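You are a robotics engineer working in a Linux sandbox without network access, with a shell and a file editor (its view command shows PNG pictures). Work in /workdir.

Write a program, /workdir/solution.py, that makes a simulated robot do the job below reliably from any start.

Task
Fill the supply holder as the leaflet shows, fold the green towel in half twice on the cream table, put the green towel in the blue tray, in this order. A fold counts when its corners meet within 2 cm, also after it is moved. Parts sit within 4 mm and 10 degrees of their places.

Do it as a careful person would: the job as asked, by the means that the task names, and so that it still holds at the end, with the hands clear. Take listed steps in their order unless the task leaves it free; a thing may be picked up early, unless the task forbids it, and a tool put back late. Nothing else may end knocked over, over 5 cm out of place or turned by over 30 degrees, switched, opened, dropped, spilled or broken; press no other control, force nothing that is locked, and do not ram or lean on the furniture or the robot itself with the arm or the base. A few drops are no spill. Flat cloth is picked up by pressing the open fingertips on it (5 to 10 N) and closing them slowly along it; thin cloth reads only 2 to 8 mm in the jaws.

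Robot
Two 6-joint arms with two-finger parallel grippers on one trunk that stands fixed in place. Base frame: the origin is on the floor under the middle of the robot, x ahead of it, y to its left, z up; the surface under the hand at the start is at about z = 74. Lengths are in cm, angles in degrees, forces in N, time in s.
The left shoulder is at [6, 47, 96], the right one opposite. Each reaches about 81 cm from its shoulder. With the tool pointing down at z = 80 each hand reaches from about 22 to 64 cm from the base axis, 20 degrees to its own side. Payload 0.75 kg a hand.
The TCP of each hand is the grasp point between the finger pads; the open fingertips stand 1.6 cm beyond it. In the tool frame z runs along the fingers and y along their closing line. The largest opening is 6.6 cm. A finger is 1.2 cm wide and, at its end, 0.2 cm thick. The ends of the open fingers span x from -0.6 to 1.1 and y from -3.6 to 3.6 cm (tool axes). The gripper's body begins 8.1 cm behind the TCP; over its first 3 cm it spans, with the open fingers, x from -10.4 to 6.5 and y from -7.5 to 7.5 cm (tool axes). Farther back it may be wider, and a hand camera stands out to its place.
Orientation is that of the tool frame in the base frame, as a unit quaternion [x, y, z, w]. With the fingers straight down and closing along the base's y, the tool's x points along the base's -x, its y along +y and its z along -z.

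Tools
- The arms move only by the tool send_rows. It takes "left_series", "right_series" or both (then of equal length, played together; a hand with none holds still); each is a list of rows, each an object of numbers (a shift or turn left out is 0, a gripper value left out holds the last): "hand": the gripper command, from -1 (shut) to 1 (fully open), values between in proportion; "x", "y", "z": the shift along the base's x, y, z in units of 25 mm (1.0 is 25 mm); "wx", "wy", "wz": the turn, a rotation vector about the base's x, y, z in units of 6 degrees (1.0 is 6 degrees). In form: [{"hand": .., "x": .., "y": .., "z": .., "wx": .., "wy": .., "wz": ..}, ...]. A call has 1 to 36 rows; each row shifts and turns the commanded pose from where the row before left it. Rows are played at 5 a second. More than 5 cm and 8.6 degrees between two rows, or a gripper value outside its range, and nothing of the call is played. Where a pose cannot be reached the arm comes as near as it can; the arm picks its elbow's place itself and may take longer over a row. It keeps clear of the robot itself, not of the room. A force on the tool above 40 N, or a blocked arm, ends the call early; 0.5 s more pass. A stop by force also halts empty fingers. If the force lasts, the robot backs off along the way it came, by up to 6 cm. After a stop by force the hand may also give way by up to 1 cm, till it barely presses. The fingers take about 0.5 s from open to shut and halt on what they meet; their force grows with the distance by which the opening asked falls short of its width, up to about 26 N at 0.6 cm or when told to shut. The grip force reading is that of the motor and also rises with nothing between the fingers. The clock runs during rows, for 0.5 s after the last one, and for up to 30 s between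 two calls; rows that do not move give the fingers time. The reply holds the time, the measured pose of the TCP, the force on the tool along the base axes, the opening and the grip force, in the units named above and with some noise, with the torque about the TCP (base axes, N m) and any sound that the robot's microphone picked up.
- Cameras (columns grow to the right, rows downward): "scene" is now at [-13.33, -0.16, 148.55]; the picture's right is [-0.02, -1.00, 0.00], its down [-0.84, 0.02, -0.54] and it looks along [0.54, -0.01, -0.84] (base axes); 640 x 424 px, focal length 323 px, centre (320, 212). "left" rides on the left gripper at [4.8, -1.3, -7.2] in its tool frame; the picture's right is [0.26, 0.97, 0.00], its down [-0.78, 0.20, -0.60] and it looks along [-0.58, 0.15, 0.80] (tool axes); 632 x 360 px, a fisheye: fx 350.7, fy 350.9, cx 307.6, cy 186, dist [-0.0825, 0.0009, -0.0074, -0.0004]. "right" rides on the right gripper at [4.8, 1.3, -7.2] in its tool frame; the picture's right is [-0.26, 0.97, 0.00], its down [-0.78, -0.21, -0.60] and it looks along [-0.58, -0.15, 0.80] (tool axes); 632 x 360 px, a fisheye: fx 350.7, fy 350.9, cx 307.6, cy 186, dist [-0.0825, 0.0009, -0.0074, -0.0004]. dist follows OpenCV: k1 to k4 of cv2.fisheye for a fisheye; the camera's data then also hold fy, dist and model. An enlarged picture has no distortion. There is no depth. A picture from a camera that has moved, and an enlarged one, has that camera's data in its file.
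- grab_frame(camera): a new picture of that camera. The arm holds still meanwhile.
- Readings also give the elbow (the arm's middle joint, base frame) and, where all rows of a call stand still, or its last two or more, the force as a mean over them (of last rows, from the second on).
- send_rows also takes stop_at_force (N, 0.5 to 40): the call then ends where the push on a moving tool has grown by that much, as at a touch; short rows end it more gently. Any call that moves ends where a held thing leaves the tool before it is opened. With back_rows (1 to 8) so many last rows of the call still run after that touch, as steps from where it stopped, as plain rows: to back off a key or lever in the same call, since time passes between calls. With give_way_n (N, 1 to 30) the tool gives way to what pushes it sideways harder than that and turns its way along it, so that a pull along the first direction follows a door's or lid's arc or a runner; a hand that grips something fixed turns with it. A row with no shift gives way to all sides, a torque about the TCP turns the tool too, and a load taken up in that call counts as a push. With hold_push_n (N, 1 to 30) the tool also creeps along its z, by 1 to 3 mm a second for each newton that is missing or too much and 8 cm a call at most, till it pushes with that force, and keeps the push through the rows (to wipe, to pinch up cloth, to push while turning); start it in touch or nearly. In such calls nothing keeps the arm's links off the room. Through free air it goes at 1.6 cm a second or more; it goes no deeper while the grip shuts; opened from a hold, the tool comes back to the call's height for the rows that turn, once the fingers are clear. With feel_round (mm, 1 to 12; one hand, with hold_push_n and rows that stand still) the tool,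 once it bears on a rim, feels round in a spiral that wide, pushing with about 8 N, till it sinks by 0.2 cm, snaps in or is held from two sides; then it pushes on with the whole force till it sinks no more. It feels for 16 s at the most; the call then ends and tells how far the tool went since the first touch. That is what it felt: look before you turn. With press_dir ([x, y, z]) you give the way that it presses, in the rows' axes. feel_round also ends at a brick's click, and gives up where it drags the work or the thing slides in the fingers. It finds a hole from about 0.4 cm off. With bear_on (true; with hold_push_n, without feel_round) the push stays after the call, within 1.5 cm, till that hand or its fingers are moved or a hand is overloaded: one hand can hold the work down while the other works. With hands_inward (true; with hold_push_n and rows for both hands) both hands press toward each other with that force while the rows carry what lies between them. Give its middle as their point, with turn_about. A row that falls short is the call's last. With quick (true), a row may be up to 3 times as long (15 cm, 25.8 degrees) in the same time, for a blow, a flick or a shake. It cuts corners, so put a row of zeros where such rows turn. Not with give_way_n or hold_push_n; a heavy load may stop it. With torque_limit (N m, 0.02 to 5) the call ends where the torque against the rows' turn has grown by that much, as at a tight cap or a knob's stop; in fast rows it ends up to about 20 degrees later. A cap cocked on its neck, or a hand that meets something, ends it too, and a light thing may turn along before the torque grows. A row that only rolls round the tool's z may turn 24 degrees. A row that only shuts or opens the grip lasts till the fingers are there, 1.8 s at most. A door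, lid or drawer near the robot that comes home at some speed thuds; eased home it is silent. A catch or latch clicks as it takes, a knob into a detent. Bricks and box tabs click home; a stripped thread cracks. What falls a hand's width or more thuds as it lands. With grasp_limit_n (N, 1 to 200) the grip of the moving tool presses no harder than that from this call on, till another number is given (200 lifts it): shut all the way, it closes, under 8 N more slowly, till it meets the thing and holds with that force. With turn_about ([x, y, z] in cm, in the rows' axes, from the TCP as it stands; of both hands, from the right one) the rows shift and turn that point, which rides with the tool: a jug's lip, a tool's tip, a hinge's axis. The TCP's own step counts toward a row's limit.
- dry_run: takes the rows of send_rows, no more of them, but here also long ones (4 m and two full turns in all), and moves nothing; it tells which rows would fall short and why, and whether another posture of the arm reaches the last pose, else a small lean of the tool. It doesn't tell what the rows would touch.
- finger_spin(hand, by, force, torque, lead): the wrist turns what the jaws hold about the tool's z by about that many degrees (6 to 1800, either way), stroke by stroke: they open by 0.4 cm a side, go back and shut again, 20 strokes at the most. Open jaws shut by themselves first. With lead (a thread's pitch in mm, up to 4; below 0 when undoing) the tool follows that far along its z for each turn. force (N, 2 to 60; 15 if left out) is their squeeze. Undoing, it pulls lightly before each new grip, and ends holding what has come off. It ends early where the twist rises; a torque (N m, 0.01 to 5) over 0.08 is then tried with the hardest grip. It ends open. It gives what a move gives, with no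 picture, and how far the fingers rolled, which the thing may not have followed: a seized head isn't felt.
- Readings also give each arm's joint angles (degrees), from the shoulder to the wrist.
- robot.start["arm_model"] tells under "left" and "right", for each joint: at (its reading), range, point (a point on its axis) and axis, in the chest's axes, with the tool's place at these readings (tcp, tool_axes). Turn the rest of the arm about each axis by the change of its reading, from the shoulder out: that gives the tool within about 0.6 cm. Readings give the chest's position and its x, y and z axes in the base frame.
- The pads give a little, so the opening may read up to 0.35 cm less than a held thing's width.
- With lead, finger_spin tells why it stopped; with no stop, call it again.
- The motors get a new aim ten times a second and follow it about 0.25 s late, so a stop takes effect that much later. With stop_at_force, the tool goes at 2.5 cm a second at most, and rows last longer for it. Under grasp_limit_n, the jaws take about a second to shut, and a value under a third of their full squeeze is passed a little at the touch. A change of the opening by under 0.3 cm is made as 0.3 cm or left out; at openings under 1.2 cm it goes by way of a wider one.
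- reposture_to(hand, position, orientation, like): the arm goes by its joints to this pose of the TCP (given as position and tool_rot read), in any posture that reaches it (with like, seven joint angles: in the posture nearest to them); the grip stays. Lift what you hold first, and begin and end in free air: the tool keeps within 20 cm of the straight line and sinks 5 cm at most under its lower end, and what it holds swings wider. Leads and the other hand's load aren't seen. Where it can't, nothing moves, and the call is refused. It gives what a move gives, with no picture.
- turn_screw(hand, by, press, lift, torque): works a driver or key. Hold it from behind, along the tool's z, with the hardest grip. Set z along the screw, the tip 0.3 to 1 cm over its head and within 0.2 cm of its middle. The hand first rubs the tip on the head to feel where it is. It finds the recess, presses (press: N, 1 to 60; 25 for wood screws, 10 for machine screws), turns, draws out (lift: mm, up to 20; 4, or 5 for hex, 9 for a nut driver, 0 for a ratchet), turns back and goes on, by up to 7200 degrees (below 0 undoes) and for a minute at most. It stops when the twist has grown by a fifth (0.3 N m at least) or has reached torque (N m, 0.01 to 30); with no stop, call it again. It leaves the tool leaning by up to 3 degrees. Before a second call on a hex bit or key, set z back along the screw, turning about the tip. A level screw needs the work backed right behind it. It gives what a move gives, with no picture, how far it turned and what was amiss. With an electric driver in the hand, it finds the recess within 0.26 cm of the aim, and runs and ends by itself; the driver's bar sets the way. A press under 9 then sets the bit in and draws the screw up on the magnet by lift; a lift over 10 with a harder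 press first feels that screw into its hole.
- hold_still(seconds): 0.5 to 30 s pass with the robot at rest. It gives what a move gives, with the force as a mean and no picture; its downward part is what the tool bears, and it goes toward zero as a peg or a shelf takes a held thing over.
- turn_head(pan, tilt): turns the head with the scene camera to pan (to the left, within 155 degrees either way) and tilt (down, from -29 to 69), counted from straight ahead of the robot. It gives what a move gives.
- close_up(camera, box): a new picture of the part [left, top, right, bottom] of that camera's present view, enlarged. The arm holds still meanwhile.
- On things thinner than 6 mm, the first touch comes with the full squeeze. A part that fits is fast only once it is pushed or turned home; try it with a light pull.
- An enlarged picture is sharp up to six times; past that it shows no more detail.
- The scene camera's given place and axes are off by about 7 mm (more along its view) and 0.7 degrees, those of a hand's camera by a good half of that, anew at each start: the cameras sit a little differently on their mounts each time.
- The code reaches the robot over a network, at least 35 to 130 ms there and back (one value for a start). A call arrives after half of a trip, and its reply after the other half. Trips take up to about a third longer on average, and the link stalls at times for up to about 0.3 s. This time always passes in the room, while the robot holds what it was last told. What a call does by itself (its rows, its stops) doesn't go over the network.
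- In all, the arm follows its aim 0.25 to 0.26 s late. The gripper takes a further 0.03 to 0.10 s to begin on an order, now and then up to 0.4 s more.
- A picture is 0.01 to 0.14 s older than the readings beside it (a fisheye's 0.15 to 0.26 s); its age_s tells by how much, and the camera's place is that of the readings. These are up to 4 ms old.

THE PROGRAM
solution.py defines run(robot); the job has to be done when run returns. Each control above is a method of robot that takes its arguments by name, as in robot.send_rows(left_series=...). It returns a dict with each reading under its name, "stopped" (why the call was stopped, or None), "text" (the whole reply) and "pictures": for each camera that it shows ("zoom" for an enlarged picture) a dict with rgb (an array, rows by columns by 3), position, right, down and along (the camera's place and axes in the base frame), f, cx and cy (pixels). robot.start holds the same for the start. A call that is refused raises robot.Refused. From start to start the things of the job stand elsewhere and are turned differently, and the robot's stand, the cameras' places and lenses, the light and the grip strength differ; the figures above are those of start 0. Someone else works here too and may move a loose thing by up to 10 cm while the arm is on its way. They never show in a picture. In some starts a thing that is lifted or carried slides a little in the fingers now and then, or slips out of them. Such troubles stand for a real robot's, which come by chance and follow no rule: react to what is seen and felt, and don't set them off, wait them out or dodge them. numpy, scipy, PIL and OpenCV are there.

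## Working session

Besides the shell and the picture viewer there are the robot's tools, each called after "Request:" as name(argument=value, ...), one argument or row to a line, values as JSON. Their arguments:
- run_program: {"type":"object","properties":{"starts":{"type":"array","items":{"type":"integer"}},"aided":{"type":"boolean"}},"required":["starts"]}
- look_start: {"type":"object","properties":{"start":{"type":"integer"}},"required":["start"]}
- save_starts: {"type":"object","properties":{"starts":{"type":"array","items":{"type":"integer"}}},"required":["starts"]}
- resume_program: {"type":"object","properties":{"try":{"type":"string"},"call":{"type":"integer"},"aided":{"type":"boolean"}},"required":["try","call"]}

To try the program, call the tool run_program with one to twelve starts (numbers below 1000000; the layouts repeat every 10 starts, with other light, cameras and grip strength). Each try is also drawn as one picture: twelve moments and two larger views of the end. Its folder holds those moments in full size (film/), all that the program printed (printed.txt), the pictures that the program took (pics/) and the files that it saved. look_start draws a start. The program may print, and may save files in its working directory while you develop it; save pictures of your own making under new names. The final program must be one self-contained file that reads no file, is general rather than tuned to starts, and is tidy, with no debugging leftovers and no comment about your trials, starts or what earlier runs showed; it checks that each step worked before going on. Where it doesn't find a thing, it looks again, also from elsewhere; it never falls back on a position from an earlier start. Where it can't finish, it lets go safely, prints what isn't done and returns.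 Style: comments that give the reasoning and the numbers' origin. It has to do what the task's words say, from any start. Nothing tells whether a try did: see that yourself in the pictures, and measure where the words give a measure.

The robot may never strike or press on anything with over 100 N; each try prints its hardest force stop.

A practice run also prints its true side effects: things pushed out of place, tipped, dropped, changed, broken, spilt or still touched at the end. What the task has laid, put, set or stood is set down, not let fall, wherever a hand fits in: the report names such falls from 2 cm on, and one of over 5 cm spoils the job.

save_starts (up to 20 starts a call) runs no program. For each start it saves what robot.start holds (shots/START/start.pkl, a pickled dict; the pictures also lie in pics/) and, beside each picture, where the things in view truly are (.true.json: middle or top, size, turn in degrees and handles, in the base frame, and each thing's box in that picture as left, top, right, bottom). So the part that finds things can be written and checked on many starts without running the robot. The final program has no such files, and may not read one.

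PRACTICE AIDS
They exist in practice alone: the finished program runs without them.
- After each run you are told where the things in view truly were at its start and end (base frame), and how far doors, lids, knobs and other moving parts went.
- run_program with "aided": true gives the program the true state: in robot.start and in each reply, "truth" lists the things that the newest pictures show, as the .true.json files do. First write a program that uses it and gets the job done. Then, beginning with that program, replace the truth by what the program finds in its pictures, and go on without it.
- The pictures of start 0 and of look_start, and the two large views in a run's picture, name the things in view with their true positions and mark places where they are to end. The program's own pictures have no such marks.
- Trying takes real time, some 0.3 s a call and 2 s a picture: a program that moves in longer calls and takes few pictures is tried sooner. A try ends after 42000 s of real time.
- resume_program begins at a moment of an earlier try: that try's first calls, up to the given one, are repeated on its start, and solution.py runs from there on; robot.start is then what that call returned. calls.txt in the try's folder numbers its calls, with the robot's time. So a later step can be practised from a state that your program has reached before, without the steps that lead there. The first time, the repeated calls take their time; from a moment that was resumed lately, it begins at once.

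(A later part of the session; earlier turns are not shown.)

View /tmp/m.png

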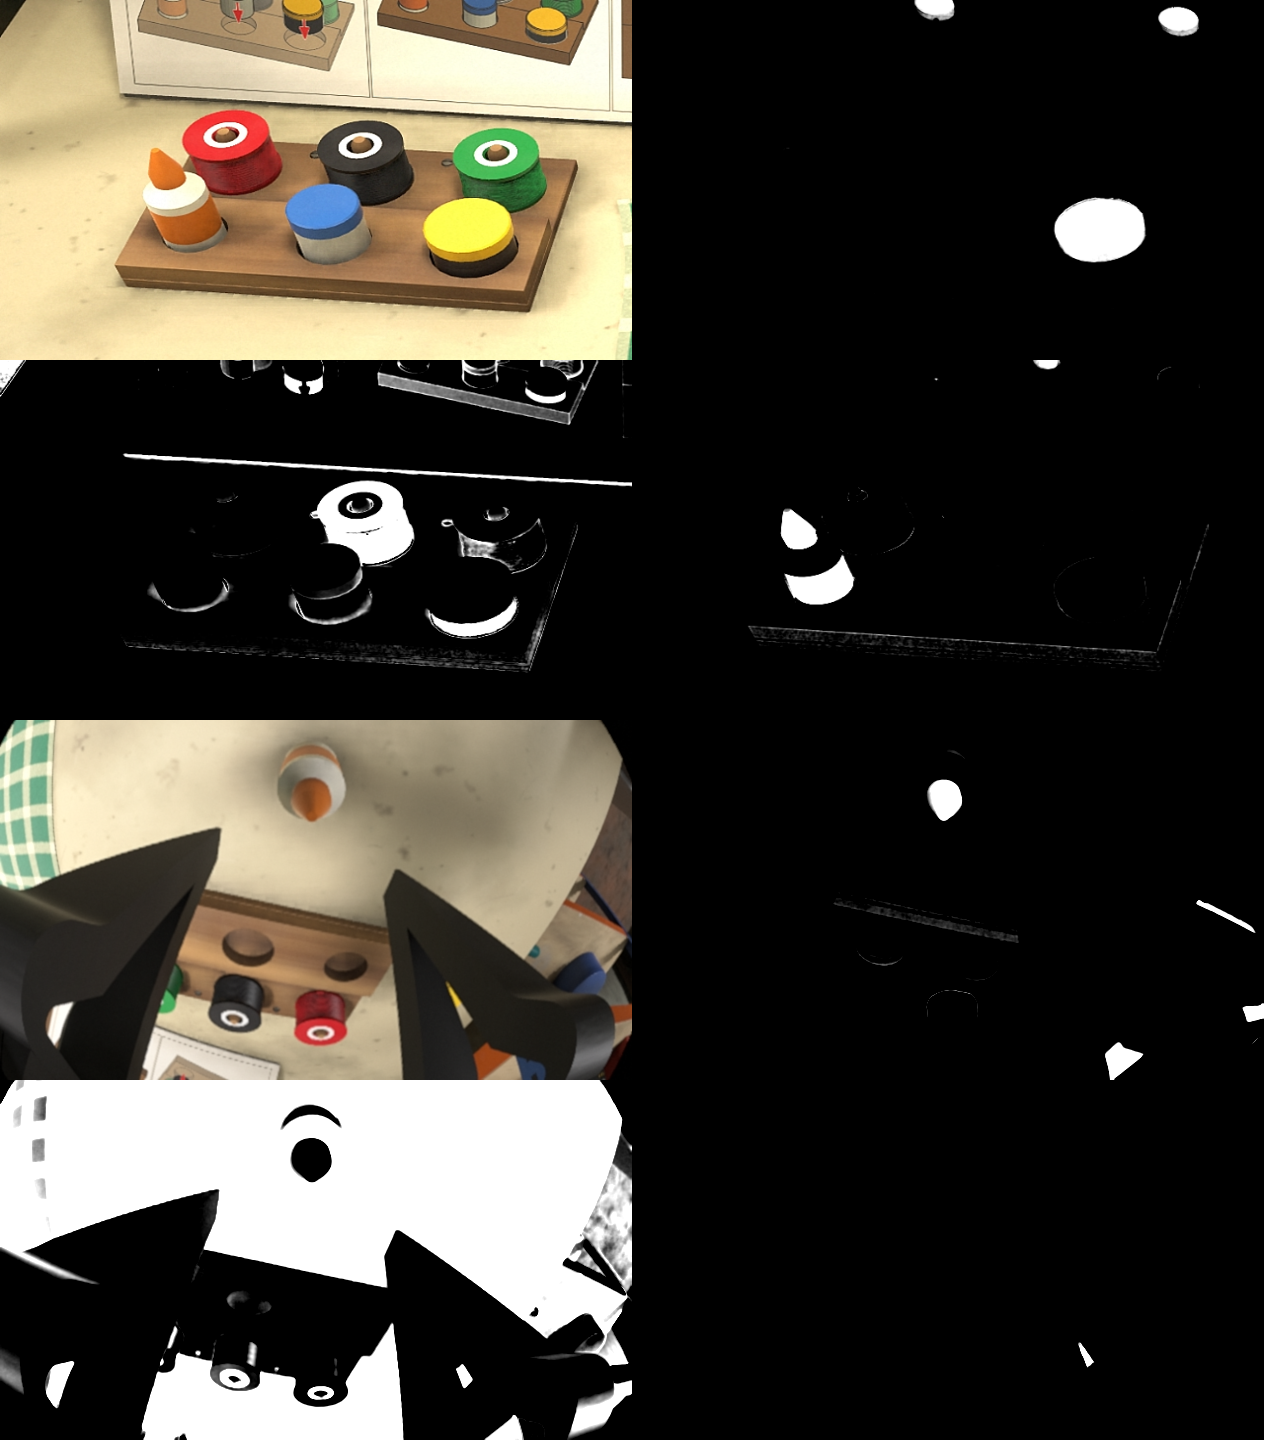

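```bash
cd /workdir && cat src/50_fill.py
```

```text
# ---------------------------------------------------------------- filling the holder

PAD = np.array([0.12, 0.0, 0.7])   # the middle of the finger pads, tool axes
SLACK = 1.3                        # how much wider than a fallen part the fingers open
GRIP = 20                          # N: holds the parts against the push into their seats and spares the bottle
TOP = TableTop(TABLE * UP)
AROUND = block([-26, -16, 0], [16, 24, 6])   # from the holder: the corner of the table that is kept for the supplies
LEANS = np.arange(-35, 51, 5)      # of a hand just over the table: beyond these, its cameras would touch it


class Filler:
    """Puts the parts into the holder with the left hand."""

    def __init__(self, rig, holder, leaflet, seats, table_edge):
        self.rig, self.arm, self.holder, self.leaflet, self.seats = rig, rig.left, holder, leaflet, seats
        self.table_edge = table_edge
        self.parts = {}      # by name, as last seen or left
        self.astray = set()  # names of those that stand neither freely on the table nor in their seats
        self.refuted = {}    # by name, where the hand's camera did not find the part standing
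        self.spots = []      # places known to be on the table
        self.seatings = []   # a name for each time that the hand's camera saw a part go home

    def seat(self, part):
        """Where the part's foot belongs."""
        return self.holder.world([*self.seats[part.name][:2], Holder.FLOOR])

    @staticmethod
    def rim(part):
        """How high over the seat the part's foot meets its peg or its pocket's rim."""
        return (Holder.PEG_TOP if part.is_spool else Holder.RAIL_TOP) - Holder.FLOOR

    def is_home(self, part):
        return part.name not in self.astray and norm(self.parts.get(part.name, part).pos - self.seat(part)) < 0.1

    def note(self, part, astray=False):
        self.parts[part.name] = part
        self.astray = self.astray | {part.name} if astray else self.astray - {part.name}

    def others(self, part):
        return [p for name, p in self.parts.items() if name != part.name]

    def places(self, view, z):
        """A grid at height z over as much of the table near the holder as the picture shows."""
        grid = area(self.holder.pos, 40, z)
        return grid[view.inside(view.project(grid)) & (grid[:, 0] > self.table_edge) & (self.leaflet.distance(grid) > 1)
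                    & (grid[:, 1] < self.holder.pos[1] + AROUND[-1, 1] - 1.5)]

    def seek(self, view, part, mask=None):
        """The part in any attitude and anywhere in the picture, or None."""
        middles = self.places(view, TABLE + 2.3)
        for other in self.others(part):
            middles = middles[other.distance(middles) > 0.5]
        return locate_fallen(view, part, middles, self.others(part), mask)

    def survey(self):
        """See where the parts are, with the hands parked."""
        loose = [part for part in PARTS if not self.is_home(part)]
        self.parts = {part.name: self.parts[part.name] for part in PARTS if part not in loose}
        if self.parts:
            self.check_seats()
        if loose:
            self.find_loose(loose)

    def find_loose(self, loose):
        """A toppled part can pass for a standing one, so each is also sought in any attitude."""
        wide = self.rig.zoom(self.holder.pos + AROUND)
        feet = self.places(wide, TABLE)
        feet = feet[self.holder.distance(feet) > 1]
        standing = {part.name: locate(wide, part, feet) for part in loose}
        self.parts.update({name: part for name, part in standing.items() if part})
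        for part in loose:
            stood, lying = standing[part.name], self.seek(wide, part)
            log(part.name,stood and stood.pos,lying and round(lying.tilt)) #DEV
            toppled = stood and lying and lying.tilt > 15 and norm(lying.middle - stood.middle) < 4
            if stood and not toppled and norm(stood.pos - self.refuted.get(part.name, 0)) > 1:
                self.note(stood)
            elif lying or stood:
                self.note(lying or stood, astray=True)

    def check_seats(self):
        """Note the seated parts that do not show in their seats; on the rim, they seem a centimetre or more off.
        For a part that has been seated anew, the hand's close view counts for more than this far one."""
        view = self.rig.zoom(self.holder.world(block([-2, -12, 0], [14, 12, 8])))
        for part in self.parts.values():
            found = locate(view, part, area(part.pos, 3.5, part.pos[2]), self.others(part) + [self.holder])
            log('CHECK',part.name,found and found.pos-part.pos,tfoot(self.rig,part)) #DEV
            if (not found or norm(found.pos - part.pos) > 0.6) and self.seatings.count(part.name) < 2:
                self.astray.add(part.name)

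    def calibrate(self):
        """Learn the left arm's error: roughly from the towel's checks, then from the holder itself."""
        self.survey()
        self.spots = [(a.pos + b.pos) / 2 for a, b in itertools.combinations_with_replacement(self.parts.values(), 2)]
        first_sighting(self.arm, look_for(self.rig, find_towel, "the towel"))
        self.arm.go((self.holder.world([0, 0, 12]), tool(0, 10)))
        if not sight_thing(self.arm, self.arm.look(), self.holder, 1.4, list(self.parts.values())):
            raise Setback("the left hand's camera does not recognise the holder")

    @staticmethod
    def grip_height(part):
        """Of the pads over the part's foot: the fingertips have to stay above the rail when it is in a pocket."""
        return 1.9 if part.is_spool else 2.7

    @staticmethod
    def span(held):
        """How wide a part is between the fingers: across its body, or from end to end."""
        return 2 * held.radius if abs(held.axes[1, 2]) < 0.7 else held.height

    @staticmethod
    def opening(part):
        return min(2 * part.radius + 2.0, 6.5)

    def grasp_pose(self, part, foot, axes):
        return foot + UP * self.grip_height(part) - axes @ PAD, axes

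    @staticmethod
    def clearance(pose, points, obstacles):
        return min(thing.distance(pose[0] + points @ pose[1].T).min() for thing in obstacles)

    def plan(self, part):
        """The tool axes for picking the part up and for setting it down that leave the hand most room.

        Both have the same lean, so that the part stays upright; a lean also gives reach.
        """
        obstacles, found = self.others(part) + [self.holder, self.leaflet], []
        front = heading(self.holder.axes[:, 0])
        for lean in (10, 15, 20, 25, 0):
            choices = []
            for foot, opening, yaws in ((part.pos, self.opening(part), range(-100, 101, 10)),
                                        (self.seat(part), 2 * part.radius + 0.9, range(-40, 41, 10))):
                poses = {yaw: self.grasp_pose(part, foot, tool(front + yaw, lean)) for yaw in yaws}
                choices.append([(min(self.clearance(pose, hand_points(opening), obstacles), 1.0) - 0.004 * abs(yaw),
                                 pose[1]) for yaw, pose in poses.items() if self.arm.reaches(pose[0] + UP * 5, pose[1])])
            found += [(min(a, b) + 0.3 * (a + b) - 0.01 * abs(lean - 10), pick, place)
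                      for (a, pick), (b, place) in itertools.product(*choices)]
        if not found:
            raise Setback(f"the {part.name} is out of reach")
        return max(found, key=lambda plan: plan[0])[1:]

    def travel(self, pos, axes, held=None, opening=None):
        """Up, across and down, no higher than is needed to clear the things on the way by 1.5 cm."""
        now, now_axes = self.arm.pose()
        points, obstacles = hand_points(opening or self.arm.width), list(self.parts.values())
        if held:
            points = np.vstack([points, held.rims(), held.pos])
            obstacles = self.others(held)
        turn, shares = rotvec(axes @ now_axes.T), np.linspace(0, 1, int(norm(pos - now)) + 4)
        way = np.vstack([at(now + t * (pos - now), 0) + points @ (rot(t * turn) @ now_axes).T for t in shares])
        height = min(now[2], pos[2])
        while min(thing.distance(way + UP * height).min() for thing in obstacles + [self.holder, TOP]) < 1.5:
            height += 0.5
        self.arm.go((at(now, max(height, now[2])), now_axes), (at(pos, max(height, pos[2])), axes), (pos, axes),
                    speed=17, opening=opening)
        log(' travel',round(height-TABLE,1),self.arm.pose()[0]-pos) #DEV
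        self.check_grip(held)

    def check_grip(self, held):
        if held and abs(self.arm.width - self.span(held)) > 0.8:
            raise Setback(f"the {held.name} is not in the fingers")

    def sight_held(self, view, held, touched):
        """The held part in tool axes, from a hand picture. If it doesn't fit where it was, it may have slid
        down in the fingers, or have been swung about them by something that it touched."""
        part = held.posed(view.tcp + view.tool @ held.pos, view.tool @ held.axes)
        mask, pivot, fits = finger_mask(self.arm, view, 5), view.tcp + view.tool @ PAD, []
        for swing, sunk in itertools.product((0, -12, 12) if touched else (0,), (0, 0.6, 1.2)):
            guess = part.moved(np.r_[swing * view.tool[:, 1], -sunk * UP], pivot)
            change, share = align(view, guess, [3, 3, 0, 0.3, 0.3, 0.3], (20, 14, 9, 6, 4, 3, 2), pivot,
                                  others=[self.holder], mask=mask)
            log(' held',swing,sunk,change,round(share,2)) #DEV
            fits.append((share - 0.1 * bool(fits), guess.moved(change, pivot)))
            if share > 0.55:
                break
        return max(fits, key=lambda fit: fit[0])[1].in_hand(view.tcp, view.tool)

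    def in_room(self, held):
        tcp, axes = self.arm.pose()
        return held.posed(tcp + axes @ held.pos, axes @ held.axes)

    def hover(self, part):
        """Get the open hand over the part, following it if it has been moved. Returns it as seen from there
        and the tool axes for picking it up and for setting it down."""
        for _ in range(3):
            pick, place = self.plan(part)
            above = at(self.grasp_pose(part, part.pos, pick)[0], TABLE + part.height + 3.5)
            self.travel(above, pick, opening=self.opening(part))
            view = in_shade(self.arm.look())
            mask = finger_mask(self.arm, view)
            seen = locate(view, part, area(part.pos, 11, TABLE), self.others(part) + [self.holder], mask, lift=0.4)
            log(' seen',seen and seen.pos-part.pos) #DEV
            keep(view,[seen or part],[],mask) #DEV
            if seen is None:
                self.refuted[part.name] = part.pos
                break
            if norm(seen.pos - part.pos) < 1.5:
                return seen, pick, place
            part = self.parts[part.name] = seen.levelled()
        raise Setback(f"the {part.name} is no longer where it was")

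    def pick(self, part):
        """Grip the part; returns it in tool axes, and the tool axes for setting it down."""
        arm = self.arm
        seen, pick, place = self.hover(part)
        pos, _ = self.grasp_pose(part, seen.pos, pick)
        arm.go((at(pos, arm.pose()[0][2] - 1), pick), (pos + UP, pick), speed=10)
        arm.go((pos, pick), speed=5)
        miss = pos - arm.pose()[0]
        log(' at',miss) #DEV
        if norm(miss[:2]) > 0.2:
            arm.nudge(PAD, miss)
        tcp, axes = arm.pose()
        arm.grip(0, rows=5, grasp_limit_n=GRIP)
        log(' grip',arm.width,arm.pose()[0]-pos) #DEV
        held = seen.posed(axes.T @ (seen.pos - tcp) * [1, 0, 1], axes.T)
        self.check_grip(held)
        return held, place

    def sight(self, held, touched=False):
        """Learn from one hand picture how the part sits in the fingers and where the hand is over the holder."""
        view = self.arm.look()
        held = self.sight_held(view, held, touched)
        sight_thing(self.arm, view, self.holder, 0.6, self.others(held) + [self.in_room(held)])
        log(' foot',self.in_room(held).pos-self.seat(held),'true',tfoot(self.rig,held)) #DEV
        return held

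    def lower(self, held):
        """Steer the part down into its seat in small steps, till it bears on something.

        The seats leave 0.17 cm of room a side. The arm is soft, so the push is gentle as long as the command
        is little ahead of the part; on the rim, it then drops in as soon as it is steered right.
        """
        seat, rim, ahead, stalls, guided = self.seat(held), self.rim(held), 0.0, 0, False
        for _ in range(22):
            foot = self.in_room(held).pos
            over = foot[2] - seat[2] - rim
            if over < -0.7 and not guided:   # the seat now knows better than the camera: steering against it jams
                seat, guided = at(foot, seat[2]), True
            miss, lead = foot - seat, 0.9 if guided else 0.6
            off = norm(miss[:2])
            if over > 0.7:
                down = over - 0.4
            elif over > -0.3:
                down = 0.3 if off < 0.12 + 0.3 * max(over, 0) or over < 0.1 else 0.0
            else:
                down = np.clip(miss[2] + 0.2, 0.3, 0.6)
            down = min(down, max(lead - ahead, 0) if over < 0.15 else 9)
            stalls += ahead > lead - 0.15
            log('   step',miss,round(down,2),round(ahead,2),self.arm.reading('force')) #DEV
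            if miss[2] < (0.4 if ahead > 0.45 else 0.1) or stalls > 4:
                return
            self.arm.nudge(held.pos, -miss * (0.8 if off > 0.06 else 0), down)
            self.check_grip(held)
            sunk = miss[2] - (self.in_room(held).pos - seat)[2]
            ahead = max(ahead + down - sunk, 0) if over - sunk < 0.15 else 0.0

    def insert(self, held, axes):
        """Carry the part to its seat and lower it in. Returns it as it then sits in the fingers, and if it is home."""
        arm, seat, rim = self.arm, self.seat(held), self.rim(held)
        self.travel(seat + UP * (rim + 1.7) - axes @ held.pos, axes, held)
        held = self.sight(held)
        for _ in range(5):
            part = self.in_room(held)
            # Too far off, tilted by over 4 degrees, or stuck: lift it clear and set it upright over the seat.
            if norm((part.pos - seat)[:2]) > 0.8 or part.axes[2, 2] < 0.997 or part.pos[2] < seat[2] + rim + 0.3:
                tcp, now = arm.pose()
                axes = rot(np.degrees(np.cross(part.axes[:, 2], UP))) @ now
                pos = seat + UP * (rim + 1.0) - axes @ held.pos
                arm.go((at(tcp, pos[2] + 0.8), now), (pos + 0.8 * UP, axes), (pos, axes), speed=6)
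                held = self.sight(held)
            self.lower(held)
            held = self.sight(held, touched=True)
            if self.in_room(held).pos[2] < seat[2] + 0.4:
                return held, True
            log(' RETRY') #DEV
        return held, False

    def release(self, held):
        self.arm.grip(2 * held.radius + 0.9)
        tcp, axes = self.arm.pose()
        self.arm.go((tcp + UP * (held.height - self.grip_height(held) + 2.5), axes), speed=10)

    def search(self, part):
        """Look further for a part that the survey missed: over the towel, then from above with the hand's camera."""
        found = self.seek(self.rig.zoom(self.holder.pos + AROUND - 30 * LEFT), part)
        for offset in ([-12, -4, 0], [-12, 10, 0], [-22, 4, 0]):
            if not found:
                self.arm.go(self.arm.reachable(self.holder.pos + offset, 20, DOWN), speed=17, opening=FULL)
                view = self.arm.look()
                found = self.seek(view, part, finger_mask(self.arm, view))
        if not found:
            raise Setback(f"cannot find the {part.name}")
        self.note(found, astray=True)

    def room(self, held, pose):
        """How near the hand comes to other things on its last 3 cm to this pose. The tool's axes may be
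        3 degrees off, so its far points need more room; its fingertips may come close to the table."""
        points = hand_points(self.span(held) + SLACK)
        points = np.vstack([points, points - 3 * UP])
        placed = pose[0] + points @ pose[1].T
        gaps = [thing.distance(placed) for thing in self.others(held) + [self.holder, self.leaflet]]
        return (np.min(gaps + [TOP.distance(placed) + 0.5], axis=0) - 0.05 * norm(points)).min()

    @staticmethod
    def righting(held):
        """The lean of the hand that brings a held part nearest to upright, and how many degrees are then left."""
        ups = np.array([(tool(0, lean) @ held.axes)[2, 2] for lean in LEANS]).clip(-1, 1)
        left = np.degrees(np.arccos(np.abs(ups) if held.is_spool else ups))   # a spool's ends are alike
        best = np.argmin(left + 0.2 * np.abs(LEANS))
        return LEANS[best], left[best]

    def first_reachable(self, choices, part):
        """The best of these (merit, pose) that the arm gets to from above, its wrist staying over the table."""
        limit = self.arm.shoulder[1] + 11
        poses = [pose for _, pose in sorted(choices, key=lambda choice: -choice[0])
                 if (pose[0] - Arm.WRIST * pose[1][:, 2])[1] < limit]
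        refused = []
        for pos, axes in poses:
            alike = any(norm(pos - p) < 8 and norm(rotvec(axes @ a.T)) < 12 for p, a in refused)
            if len(refused) < 40 and not alike and self.arm.reaches(pos, axes) and self.arm.reaches(pos + 5 * UP, axes):
                if self.arm.can_go((pos + 5 * UP, axes), (pos, axes)):
                    return pos, axes
                refused.append((pos, axes))
        raise Setback(f"the {part.name} is out of reach")

    def grasp_fallen(self, part):
        """A pose for gripping a part in any attitude: with room for the hand, and so that a turn of the wrist
        can right it. If only its ends can be gripped, it is laid on a free spot and righted from there."""
        up, now, choices = part.axes[:, 2], self.arm.pose()[1], []
        for yaw, lean, back, shallow in itertools.product(range(-120, 121, 10), range(-40, 51, 10),
                                                          (0, 15, 30), (0, 0.8)):
            axes = rot([0, -back, 0]) @ tool(yaw, lean)
            along = axes[:, 1] @ up
            if not 0.1 < abs(along) < 0.99:
                closing = up * np.sign(along) if abs(along) > 0.5 else unit(axes[:, 1] - along * up)
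                axes = rot(np.degrees(np.cross(axes[:, 1], closing))) @ axes
                pos = part.middle - axes @ (PAD + shallow * UP)
                held = part.in_hand(pos, axes)
                room = self.room(held, (pos, axes)) if self.span(held) + SLACK < FULL else -9
                if room > -0.7:
                    merit = min(6 * room, room, 0.8) - self.righting(held)[1] / 50 - axes[2, 2] / 2 - shallow
                    choices.append((merit - norm(rotvec(axes @ now.T)) / 400, (pos, axes)))
        return self.first_reachable(choices, part)

    def free_spot(self, held):
        """The pose for setting a held part on the table, with room round it: as nearly upright as may be, or else
        laid with its top pointing away from the arm, from where it is best righted."""
        (lean, left), now, choices = self.righting(held), self.arm.pose()[1], []
        obstacles = self.others(held) + [self.holder, self.leaflet]
        for spot, yaw in itertools.product(self.spots, range(-120, 121, 20)):
            laid = rot([0, 0, yaw]) @ now
            away = (laid @ held.axes)[:, 2] @ unit(at(spot - self.arm.shoulder, 0))
            for axes, merit in ((tool(yaw, lean), 3 if left < 28 else 0),
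                                (laid, 1.5 * (abs(away) if held.is_spool else away))):
                pos = at(spot - axes @ held.middle, TABLE - (held.rims() @ axes[2]).min())
                room = min(self.room(held, (pos, axes)), self.clearance((pos, axes), held.rims(), obstacles) - 1.5)
                cramped = max(30 - norm(pos - Arm.WRIST * axes[:, 2] - self.arm.shoulder), 0)
                merit += min(6 * room, room, 1.5) - norm(rotvec(axes @ now.T)) / 300 - cramped / 10
                choices.append((merit, (pos, axes)))
        return self.first_reachable(choices, held)

    def inspect(self, part, pose, reach, attitudes):
        """The part as the hand's camera shows it from this pose, within reach cm of where it was; or None."""
        self.travel(*pose, opening=FULL)
        view = self.arm.look()
        mask = finger_mask(self.arm, view)
        seen = locate_fallen(view, part, part.middle + cube(reach, 9), self.others(part) + [self.holder], mask,
                             depth=0.6, least=0.12, attitudes=attitudes)
        log('  true',tpose(self.rig,part),'tool',rotvec(pose[1]@DOWN.T)); keep(view,[seen or part],[],mask); saveview2(view,self,part) #DEV
        return seen

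    def stand_up(self, part):
        """Take up a stray part and set it on a free spot. From a tilt of 25 degrees it still tips onto its foot."""
        arm, (pos, axes) = self.arm, self.grasp_fallen(part)
        opening = self.span(part.in_hand(pos, axes)) + SLACK
        # The arm's error changes with its posture, so a last look from where the grip begins corrects the place.
        attitudes = [part.axes, part.axes @ rot([180, 0, 0])] if part.is_spool else [part.axes]
        shift = (self.inspect(part, (pos - 6 * axes[:, 2], axes), 1.2, attitudes) or part).middle - part.middle
        pos, part = pos + shift, part.posed(part.pos + shift, part.axes)
        arm.go((pos - 6 * axes[:, 2], axes), (pos - 3.5 * axes[:, 2], axes), speed=8, opening=opening)
        for back in (1.2, 0):
            arm.go((pos - back * axes[:, 2], axes), speed=4)
        held = part.in_hand(*arm.pose())
        held.pos = held.pos - held.middle * LEFT   # the closing jaws centre it
        arm.grip(0, rows=5, grasp_limit_n=GRIP)
        log('  regrip',arm.width,self.span(held),arm.pose()[0]-pos,'tool',rotvec(axes@DOWN.T),self.righting(held)) #DEV
        self.check_grip(held)
        pos, axes = self.free_spot(held)
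        self.travel(pos + 2 * UP, axes, held)
        arm.go((pos + 0.8 * UP, axes), speed=5)
        arm.send([{}] * 5, hold_push_n=3, press_dir=[0, 0, -1], bear_on=True)
        log('  stood',arm.pose()[0]-pos,pos,rotvec(axes@DOWN.T)); keep(arm.look(),[self.in_room(held)]); log('  true',tpose(self.rig,part)) #DEV
        arm.grip(opening)
        tcp, axes = arm.pose()
        arm.go((tcp - 6 * axes[:, 2] + UP, axes), speed=8)

    def recover(self, part):
        """Get a stray part to stand freely on the table, unless both cameras agree that it is in its seat."""
        rough = self.parts[part.name]
        seen = self.inspect(rough, self.arm.reachable(rough.middle - 2.5 * AHEAD, 9.5, DOWN), 2.8, ATTITUDES)
        if not seen:
            raise Setback(f"the hand's camera does not recognise the {part.name}")
        tried = self.refuted.pop(part.name, None) is not None
        if seen.tilt < 8 and norm(seen.pos - self.seat(part)) < 0.6:   # from above, a tilt hardly shows
            self.note(part.posed(self.seat(part), np.eye(3)))
            self.rig.withdraw()
            self.survey()
            if self.is_home(part):
                return
        elif seen.tilt < 8 and seen.pos[2] < TABLE + 0.6 and self.holder.distance(seen.rims()).min() > 1 and not tried:
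            self.note(seen.levelled())
            return
        self.note(seen, astray=True)
        self.stand_up(seen)
        self.rig.withdraw()
        self.survey()
        if part.name in self.astray or part.name not in self.parts:
            raise Setback(f"the {part.name} does not stand upright yet")

    def fetch(self, part):
        """Bring a part into its seat; if it won't go in, put it back for a fresh grip."""
        if part.name not in self.parts:
            self.search(part)
        if part.name in self.astray:
            self.recover(part)
        if self.is_home(part):
            return
        held, place = self.pick(self.parts[part.name])
        tcp, axes = self.arm.pose()
        held, home = self.insert(held, place)
        if not home:
            self.travel(tcp + 0.3 * UP, axes, held)
            self.release(held)
            raise Setback(f"the {part.name} does not go into its seat")
        self.release(held)
        self.seatings.append(part.name)
        self.note(part.posed(self.seat(part), np.eye(3)))

    def fill(self):
        """Seat the parts in the leaflet's order; then see again to any that the scene camera shows out of place."""
        for _ in range(3):
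            for part in PARTS:
                log('==',part.name) #DEV
                persist(self.rig, self.fetch, part, tries=6, regroup=self.survey)
            self.rig.withdraw()
            self.survey()
            if not self.astray:
                return
        raise Trouble("the parts do not stay in their seats")
```

```bash
cd /workdir && cat src/40_survey.py; cat src/90_main.py
```

```text
# ---------------------------------------------------------------- finding the things

WORK_AREA = ([15, -65], [100, 65])                # the table top as far as the arms reach, and some more
OVERVIEW = [[22, 56, TABLE], [22, -50, TABLE], [90, 60, TABLE + 14], [90, -50, TABLE]]
HEAD_VIEWS = [(5, 50), (20, 46), (-10, 54)]       # pan and tilt; the first shows all of WORK_AREA
TOWEL_SIZE = np.array([28.0, 40.0])               # flat, along x and y (measured in the scene camera's pictures)


class Leaflet(Solid):
    """The leaflet as an obstacle: a sheet of 43 by 29 cm that leans back by at least 15 degrees."""

    def __init__(self, left, right):
        """From the lower corners of its last drawing; its foot ends 1.7 cm before and beside the right one."""
        along = unit(left - right)
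        back = np.cross(along, UP)
        super().__init__(at(right - 1.7 * (along + back), TABLE), np.column_stack([back, along, UP]) @ rot([0, 15, 0]))

    def gap(self, points):
        return box_gap(points, [0, 0, -5], [20, 43, 29])


def block(low, high):
    """The eight corners of a box."""
    return np.array(list(itertools.product(*zip(low, high))), float)


def rectangles(view, colour, z, size):
    """Patches of a colour that might be a level rectangle of this size (long, short), the likeliest first:
    the middle of each, and axes with x along its long side."""
    plan, found = Plan(*WORK_AREA, 0.3, z), []
    for contour in blobs(plan.draw(view, colour_map(view, colour)) > 0.4, close=2, least=0.4 * np.prod(size) / 0.09):
        middle, sides, angle = cv2.minAreaRect(contour)
        misfit = norm(np.log(np.sort(sides)[::-1] * plan.cell / size)) + 1 - cv2.contourArea(contour) / np.prod(sides)
        yaw = angle + (90 if sides[1] > sides[0] else 0)
        found.append((misfit, at(plan.place(middle), TABLE), rot([0, 0, (yaw + 90) % 180 - 90])))
    return [f[1:] for f in sorted(found, key=lambda f: f[0]) if f[0] < 1.0]


def fit_in_scene(view, thing):
    """The thing moved to where a scene picture shows it, and the share of its edges found there.

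    Its known size tells its distance, so its height over the table shows the camera's own error.
    """
    sight, fits = thing.pos - view.pos, []
    for height in (0, -2.5, 2.5):   # that error reaches 3 cm, which is more than one fit draws in
        guess = thing.posed(thing.pos + sight * height / sight[2], thing.axes)
        start = rough_shift(view, guess, 1.6)
        change, share = align(view, guess, [0.5, 0.5, 6, 2, 2, 1.5], (12, 8, 6, 4, 3, 2), start=start)
        fits.append((guess.moved(change, guess.pos), share))
    return max(fits, key=lambda fit: fit[1])


def find_holder(rig, overview):
    size = [Holder.WIDTH, Holder.DEPTH]
    for middle, _ in rectangles(overview, "wood", TABLE + 1, size)[:3]:
        view = rig.zoom(middle + block([-11, -15, 0], [11, 15, 4]))
        for middle, axes in rectangles(view, "wood", TABLE + 1, size)[:1]:
            ways = [axes @ rot([0, 0, turn]) for turn in (90, -90)]
            holder, share = max((fit_in_scene(view, Holder(middle - way[:, 0] * size[1] / 2, way)) for way in ways),
                                key=lambda fit: fit[1])
            if share > 0.5:
                return holder
    return None


def find_tray(rig, overview):
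    for middle, _ in rectangles(overview, "blue", TABLE + 2, 2 * Tray.HALF + 1)[:2]:
        view = rig.zoom(middle + block([-19, -16, 0], [19, 16, 4]))
        for middle, axes in rectangles(view, "blue", TABLE + 2, 2 * Tray.HALF + 1)[:1]:
            tray, share = fit_in_scene(view, Tray(middle, axes))
            if share > 0.4:
                return tray
    return None


def find_table_edge(rig, overview):
    """x of the table's near edge in front of the robot, or of as much of it as the robot's stand lets be seen."""
    plan = Plan([15, -22], [60, 22], 0.25, TABLE)
    top = cv2.morphologyEx((plan.draw(overview, colour_map(overview, "cream")) > 0.5).astype(np.uint8),
                           cv2.MORPH_OPEN, disc(1))
    return plan.low[0] + plan.cell * np.percentile(top.argmax(1)[top.any(1)], 30) if top.any() else None


def read_panel(view, contour):
    """If the patch is the leaflet's drawing of the filled holder from above: which part is at which seat,
    and the leaflet."""
    hull = cv2.convexHull(contour)
    corners = cv2.approxPolyDP(hull, 0.04 * cv2.arcLength(hull, True), True)[:, 0].astype(np.float32)
    if len(corners) != 4 or cv2.contourArea(corners) < 0.85 * cv2.contourArea(hull):
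        return None
    corners = corners[[np.argmax(corners @ way) for way in ([-1, 1], [1, 1], [1, -1], [-1, -1])]]
    half, depth = Holder.WIDTH / 2, Holder.DEPTH   # the drawing has the pockets at the bottom, the pegs at the top
    to_picture = cv2.getPerspectiveTransform(np.float32([[0, half], [0, -half], [depth, -half], [depth, half]]), corners)
    seats = Holder.PEGS + Holder.POCKETS
    match = np.zeros((len(PARTS), len(seats)))
    for (i, part), (j, seat) in itertools.product(enumerate(PARTS), enumerate(seats)):
        on_peg = j < len(Holder.PEGS)
        if on_peg == part.is_spool and (on_peg or part.radius < seat[2]):
            circle = ring([*seat[:2], 0], 0.3 if part.top_radius < 1 else 0.72 * part.radius)[:, :2]
            uv = cv2.perspectiveTransform(circle[None].astype(np.float32), to_picture)[0]
            shade = sample(colour_map(view, part.colour), uv)
            if part.colour == "orange":   # the bottle's white shoulder is larger than its cap, and not like wood
                uv = cv2.perspectiveTransform(ring([*seat[:2], 0], 1.15)[None, :, :2].astype(np.float32), to_picture)[0]
                shade = np.minimum(sample(colour_map(view, "white") + colour_map(view, "cream"), uv), 1)
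            match[i, j] = shade.mean()
    chosen = linear_sum_assignment(-match)
    if np.sort(match[chosen])[1] < 0.4 or match[chosen].min() == 0:   # five clear ones also settle the sixth
        return None
    return {PARTS[i].name: seats[j] for i, j in zip(*chosen)}, Leaflet(*view.on_plane(corners[:2], TABLE + 2.3))


def find_leaflet(rig, overview):
    """The seat of each part as the leaflet shows it, and the leaflet itself; None if it cannot be read."""
    def drawings(view, least):
        for contour in blobs(colour_map(view, "wood") > 0.3, close=1, least=least):
            shape = filled(cv2.convexHull(contour), view.rgb.shape)
            size = np.sqrt(shape.sum())
            around = cv2.dilate(shape, disc(0.15 * size + 1)) > cv2.dilate(shape, disc(0.05 * size))
            if colour_map(view, "white")[around].mean() > 0.4:
                yield contour

    found = list(drawings(overview, 60))
    if not found:
        return None
    found = [contour for contour in found if len(contour) > 0.5 * len(found[0])]   # not the bottle's label
    view = rig.zoom(overview.on_plane(np.vstack(found), TABLE), margin=18)
    pixels = view.rgb.reshape(-1, 3)
    view.maps["table"] = np.median(pixels[pixels.min(1) > np.median(pixels.min(1))], axis=0) * CREAM / PAPER
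    return next(filter(None, (read_panel(view, contour) for contour in drawings(view, 1000))), None)


class Towel:
    """The towel as a scene picture shows it from above: its green pattern, its outline, and the outline's
    corners (near left, near right, far right, far left)."""

    def __init__(self, view, rough):
        self.view, self.plan = view, Plan(rough.min(0) - 12, rough.max(0) + 12, 0.1, TABLE + 0.1)
        self.pattern = self.plan.draw(view, greenness(view.rgb))
        patches = blobs(self.pattern > 0.05, close=10, least=10 / self.plan.cell ** 2)
        if not patches:
            raise Setback("the towel is not where it should be")
        checks = filled(patches[0], self.plan.shape)
        # Its pale stripes reach up to 0.7 cm beyond the green checks, and are a tenth greener than the table.
        top = blur(self.plan.draw(view, view.rgb), 0.8) + 2
        tint = np.log(top[..., 1] / top[..., 0])
        bare = self.plan.draw(view, colour_map(view, "cream")) * (1 - cv2.dilate(checks, disc(9)))
        tint -= blur(tint * bare, 20) / (blur(bare, 20) + 1e-6)
        cloth = checks | (tint > 0.06) & (top.min(2) > 30) & cv2.dilate(checks, disc(7))
        self.outline = self.plan.place(blobs(cv2.morphologyEx(cloth, cv2.MORPH_OPEN, disc(1)), close=10)[0])
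        self.middle = (self.outline.min(0) + self.outline.max(0)) / 2
        angle = cv2.minAreaRect(self.outline[:, :2].astype(np.float32))[2]
        self.axes = rot([0, 0, (angle + 45) % 90 - 45])
        ways = np.array([[-1, 1, 0], [-1, -1, 0], [1, -1, 0], [1, 1, 0]]) @ self.axes.T
        self.corners = self.outline[np.argmax(self.outline @ ways.T, axis=0)]
        self.size = np.ptp(np.percentile(self.outline @ self.axes, [8, 92], axis=0), axis=0)[:2]

    def edge(self, point, way, half=1.2):
        """Where a path 2 * half wide through point, going that way, leaves the towel."""
        offsets = self.outline - at(point, self.plan.z)
        along = offsets[np.abs(offsets @ np.cross(UP, way)) < half] @ way
        if not len(along):
            raise Setback("the towel lies out of shape")
        return at(point, TABLE) + way * along.max()


def find_towel(rig, overview):
    plan = Plan(*WORK_AREA, 0.3, TABLE)
    for contour in blobs(plan.draw(overview, colour_map(overview, "green")) > 0.4, close=4, least=60 / 0.09)[:1]:
        rough = plan.place(contour)
        return Towel(rig.zoom(block(rough.min(0) - [3, 3, 0], rough.max(0) + [3, 3, 2])), rough)
    return None


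def look_for(rig, finder, what, overview=None):
    """Run a finder on a picture of the table; failing that, clear the view and try with the head turned."""
    found = finder(rig, overview or rig.zoom(OVERVIEW))
    for head in HEAD_VIEWS if found is None else ():
        rig.park()
        rig.aim_head(*head)
        found = finder(rig, rig.zoom(OVERVIEW))
        if found is not None:
            if head != HEAD_VIEWS[0]:
                rig.aim_head(*HEAD_VIEWS[0])
            break
    if found is None:
        raise Trouble(f"cannot find {what}")
    return found


def level_scene(rig, holder, tray, eye):
    """Correct the scene camera, along its view and about the forward axis, so that both things stand on the table."""
    places = np.array([holder.world([Holder.DEPTH / 2, 0, 0]), tray.pos])
    along = unit(SCENE_PIVOT - eye)
    slopes = np.c_[np.radians(places[:, 1] - SCENE_PIVOT[1]), [along[2]] * 2]
    roll, shift = np.linalg.solve(slopes.T @ slopes + np.diag([0.1, 0.02]), slopes.T @ (TABLE - places[:, 2]))
    rig.scene_error = np.r_[roll, 0, 0, shift * along]
    return [thing.moved(rig.scene_error, SCENE_PIVOT).levelled() for thing in (holder, tray)]


def locate(view, part, feet, others=(), mask=None, lift=0.0):
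    """The part standing at the best of these places, or None. lift is how far its height may be off."""
    part = part.posed(part.pos, np.eye(3))
    foot, score = best_foot(view, part, feet, mask)
    if score < 0.55:
        return None
    part = part.posed(foot, np.eye(3))
    pixels = view.focal[0] / norm(foot - view.pos)   # per cm
    reaches = [max(k * pixels, 2) for k in (0.4, 0.25, 0.15, 0.08, 0.05)]
    change, share = align(view, part, [0, 0, 0, 0.5, 0.5, lift], reaches, others=others, mask=mask)
    return part.moved(change, foot) if share > 0.35 else None


# How a fallen part may come to rest: on either end, on its side, or leaning on something.
ATTITUDES = [np.eye(3), rot([180, 0, 0])] + [rot([0, 0, yaw]) @ rot([0, tilt, 0]) for tilt, step in
                                             ((30, 45), (60, 30), (90, 15), (120, 30)) for yaw in range(0, 360, step)]


def locate_fallen(view, part, middles, others=(), mask=None, depth=0.2, least=0.25, attitudes=ATTITUDES):
    """The part in one of these attitudes or near it, with its middle at the best of these places, or None.

    depth is how far its height may be off. A true fit's merit is about 0.6, that of the room's clutter under
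    0.2; least is the merit that is asked for.
    """
    view, pixels = in_shade(view), view.focal[0] / norm(middles.mean(0) - view.pos)   # per cm
    shade = colour_map(view, part.colour) * (1 if mask is None else 1 - mask)
    spots = sample(cv2.dilate(blur(shade, pixels) - blur(shade, 3 * pixels), disc(1.7 * pixels)), view.project(middles))
    middles = middles[spots >= 0.3 * spots.max()]   # near a patch of its colour that is about its size
    guesses, fits = [], []
    for axes in attitudes:
        turned = part.posed(-part.waist * axes[:, 2], axes)
        rims = middles[:, None] + np.vstack([turned.rims(), turned.pos])
        gaps = [rims[..., 2].min(1) - TABLE] + [other.distance(rims).min(1) for other in others]
        possible = (gaps[0] > -0.8) & (np.min(gaps, axis=0) < 0.9)   # neither sunk in the table nor afloat
        if part.is_spool:   # its ends are alike, so the one in view counts as its top
            possible &= (view.pos - middles) @ axes[:, 2] > 0
        if possible.any():
            feet = turned.pos + middles[possible]
            feet = feet[np.argsort(outline_scores(view, turned, feet, mask))[-3:], None] + cube(0.3, 3)
            scores = outline_scores(view, turned, feet.reshape(-1, 3), mask)
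            guesses.append((scores.max(), part.posed(feet.reshape(-1, 3)[scores.argmax()], axes)))
    reaches = [max(k * pixels, 2) for k in (0.4, 0.25, 0.15, 0.1, 0.05, 0.05)]
    for _, guess in sorted(guesses, key=lambda guess: -guess[0])[:15]:
        change, share = align(view, guess, [10, 10, 10, 0.5, 0.5, depth], reaches, guess.middle,
                              others=others, mask=mask)
        fit = guess.moved(change, guess.middle)
        # Standing and lying are likelier than leaning.
        odds = np.interp(fit.tilt, [5, 20, 70, 85, 95, 110, 165, 175], [1.25, 0.75, 0.75, 1, 1, 0.75, 0.75, 1])
        fits.append((odds * share * outline_scores(view, fit, fit.pos[None], mask)[0], fit))
    merit, fit = max(fits, key=lambda fit: fit[0], default=(0, None))
    log('  fallen',part.name,len(middles),[round(g,2) for g in sorted(g[0] for g in guesses)[::-1][:3]],[(round(f[0],2),f[1].axes[:,2].round(1).tolist()) for f in sorted(fits,key=lambda f:-f[0])[:3]],fit and fit.middle) #DEV
    return fit if merit > least else None


def cube(half, count):
    """A list of offsets on a cubic grid, count along each side."""
    return np.array(list(itertools.product(np.linspace(-half, half, count), repeat=3)))


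def area(middle, half, z, cell=0.5):
    """A list of places on a level grid round middle."""
    return Plan(middle[:2] - half, middle[:2] + half + cell, cell, z).points.reshape(-1, 3)

# ---------------------------------------------------------------- the job

def survey(rig):
    """Clear the view, correct the scene camera, and find what stays put: holder, leaflet and table edge."""
    rig.park()
    rig.aim_head(*HEAD_VIEWS[0])
    overview = rig.zoom(OVERVIEW)
    holder, tray = look_for(rig, find_holder, "the holder", overview), look_for(rig, find_tray, "the tray", overview)
    holder = level_scene(rig, holder, tray, overview.pos)[0]
    overview = overview.moved(rig.scene_error, SCENE_PIVOT)
    seats, leaflet = look_for(rig, find_leaflet, "the leaflet", overview)
    table_edge = look_for(rig, find_table_edge, "the table's edge", overview)
    return Filler(rig, holder, leaflet, seats, table_edge), Folder(rig, table_edge, tray)


def run(robot):
    rig = Rig(robot)
    to_do = ["fill the holder", "fold the towel once", "fold it again", "put it in the tray"]
    try:
        filler, folder = survey(rig)
        persist(rig, filler.calibrate)
        if not SKIP_FILL: #DEV
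            filler.fill()
        to_do.pop(0)
        persist(rig, folder.first_fold)
        to_do.pop(0)
        folder.smooth_crease()
        persist(rig, folder.second_fold)
        to_do.pop(0)
        persist(rig, folder.transfer)
        folder.check_stowed()
        print("All done.")
    except (Trouble, robot.Refused) as trouble:
        log('TROUBLE',trouble) #DEV
        rig.withdraw()
        print(f"Stopped: {trouble}. Not done: {'; '.join(to_do)}.")
```

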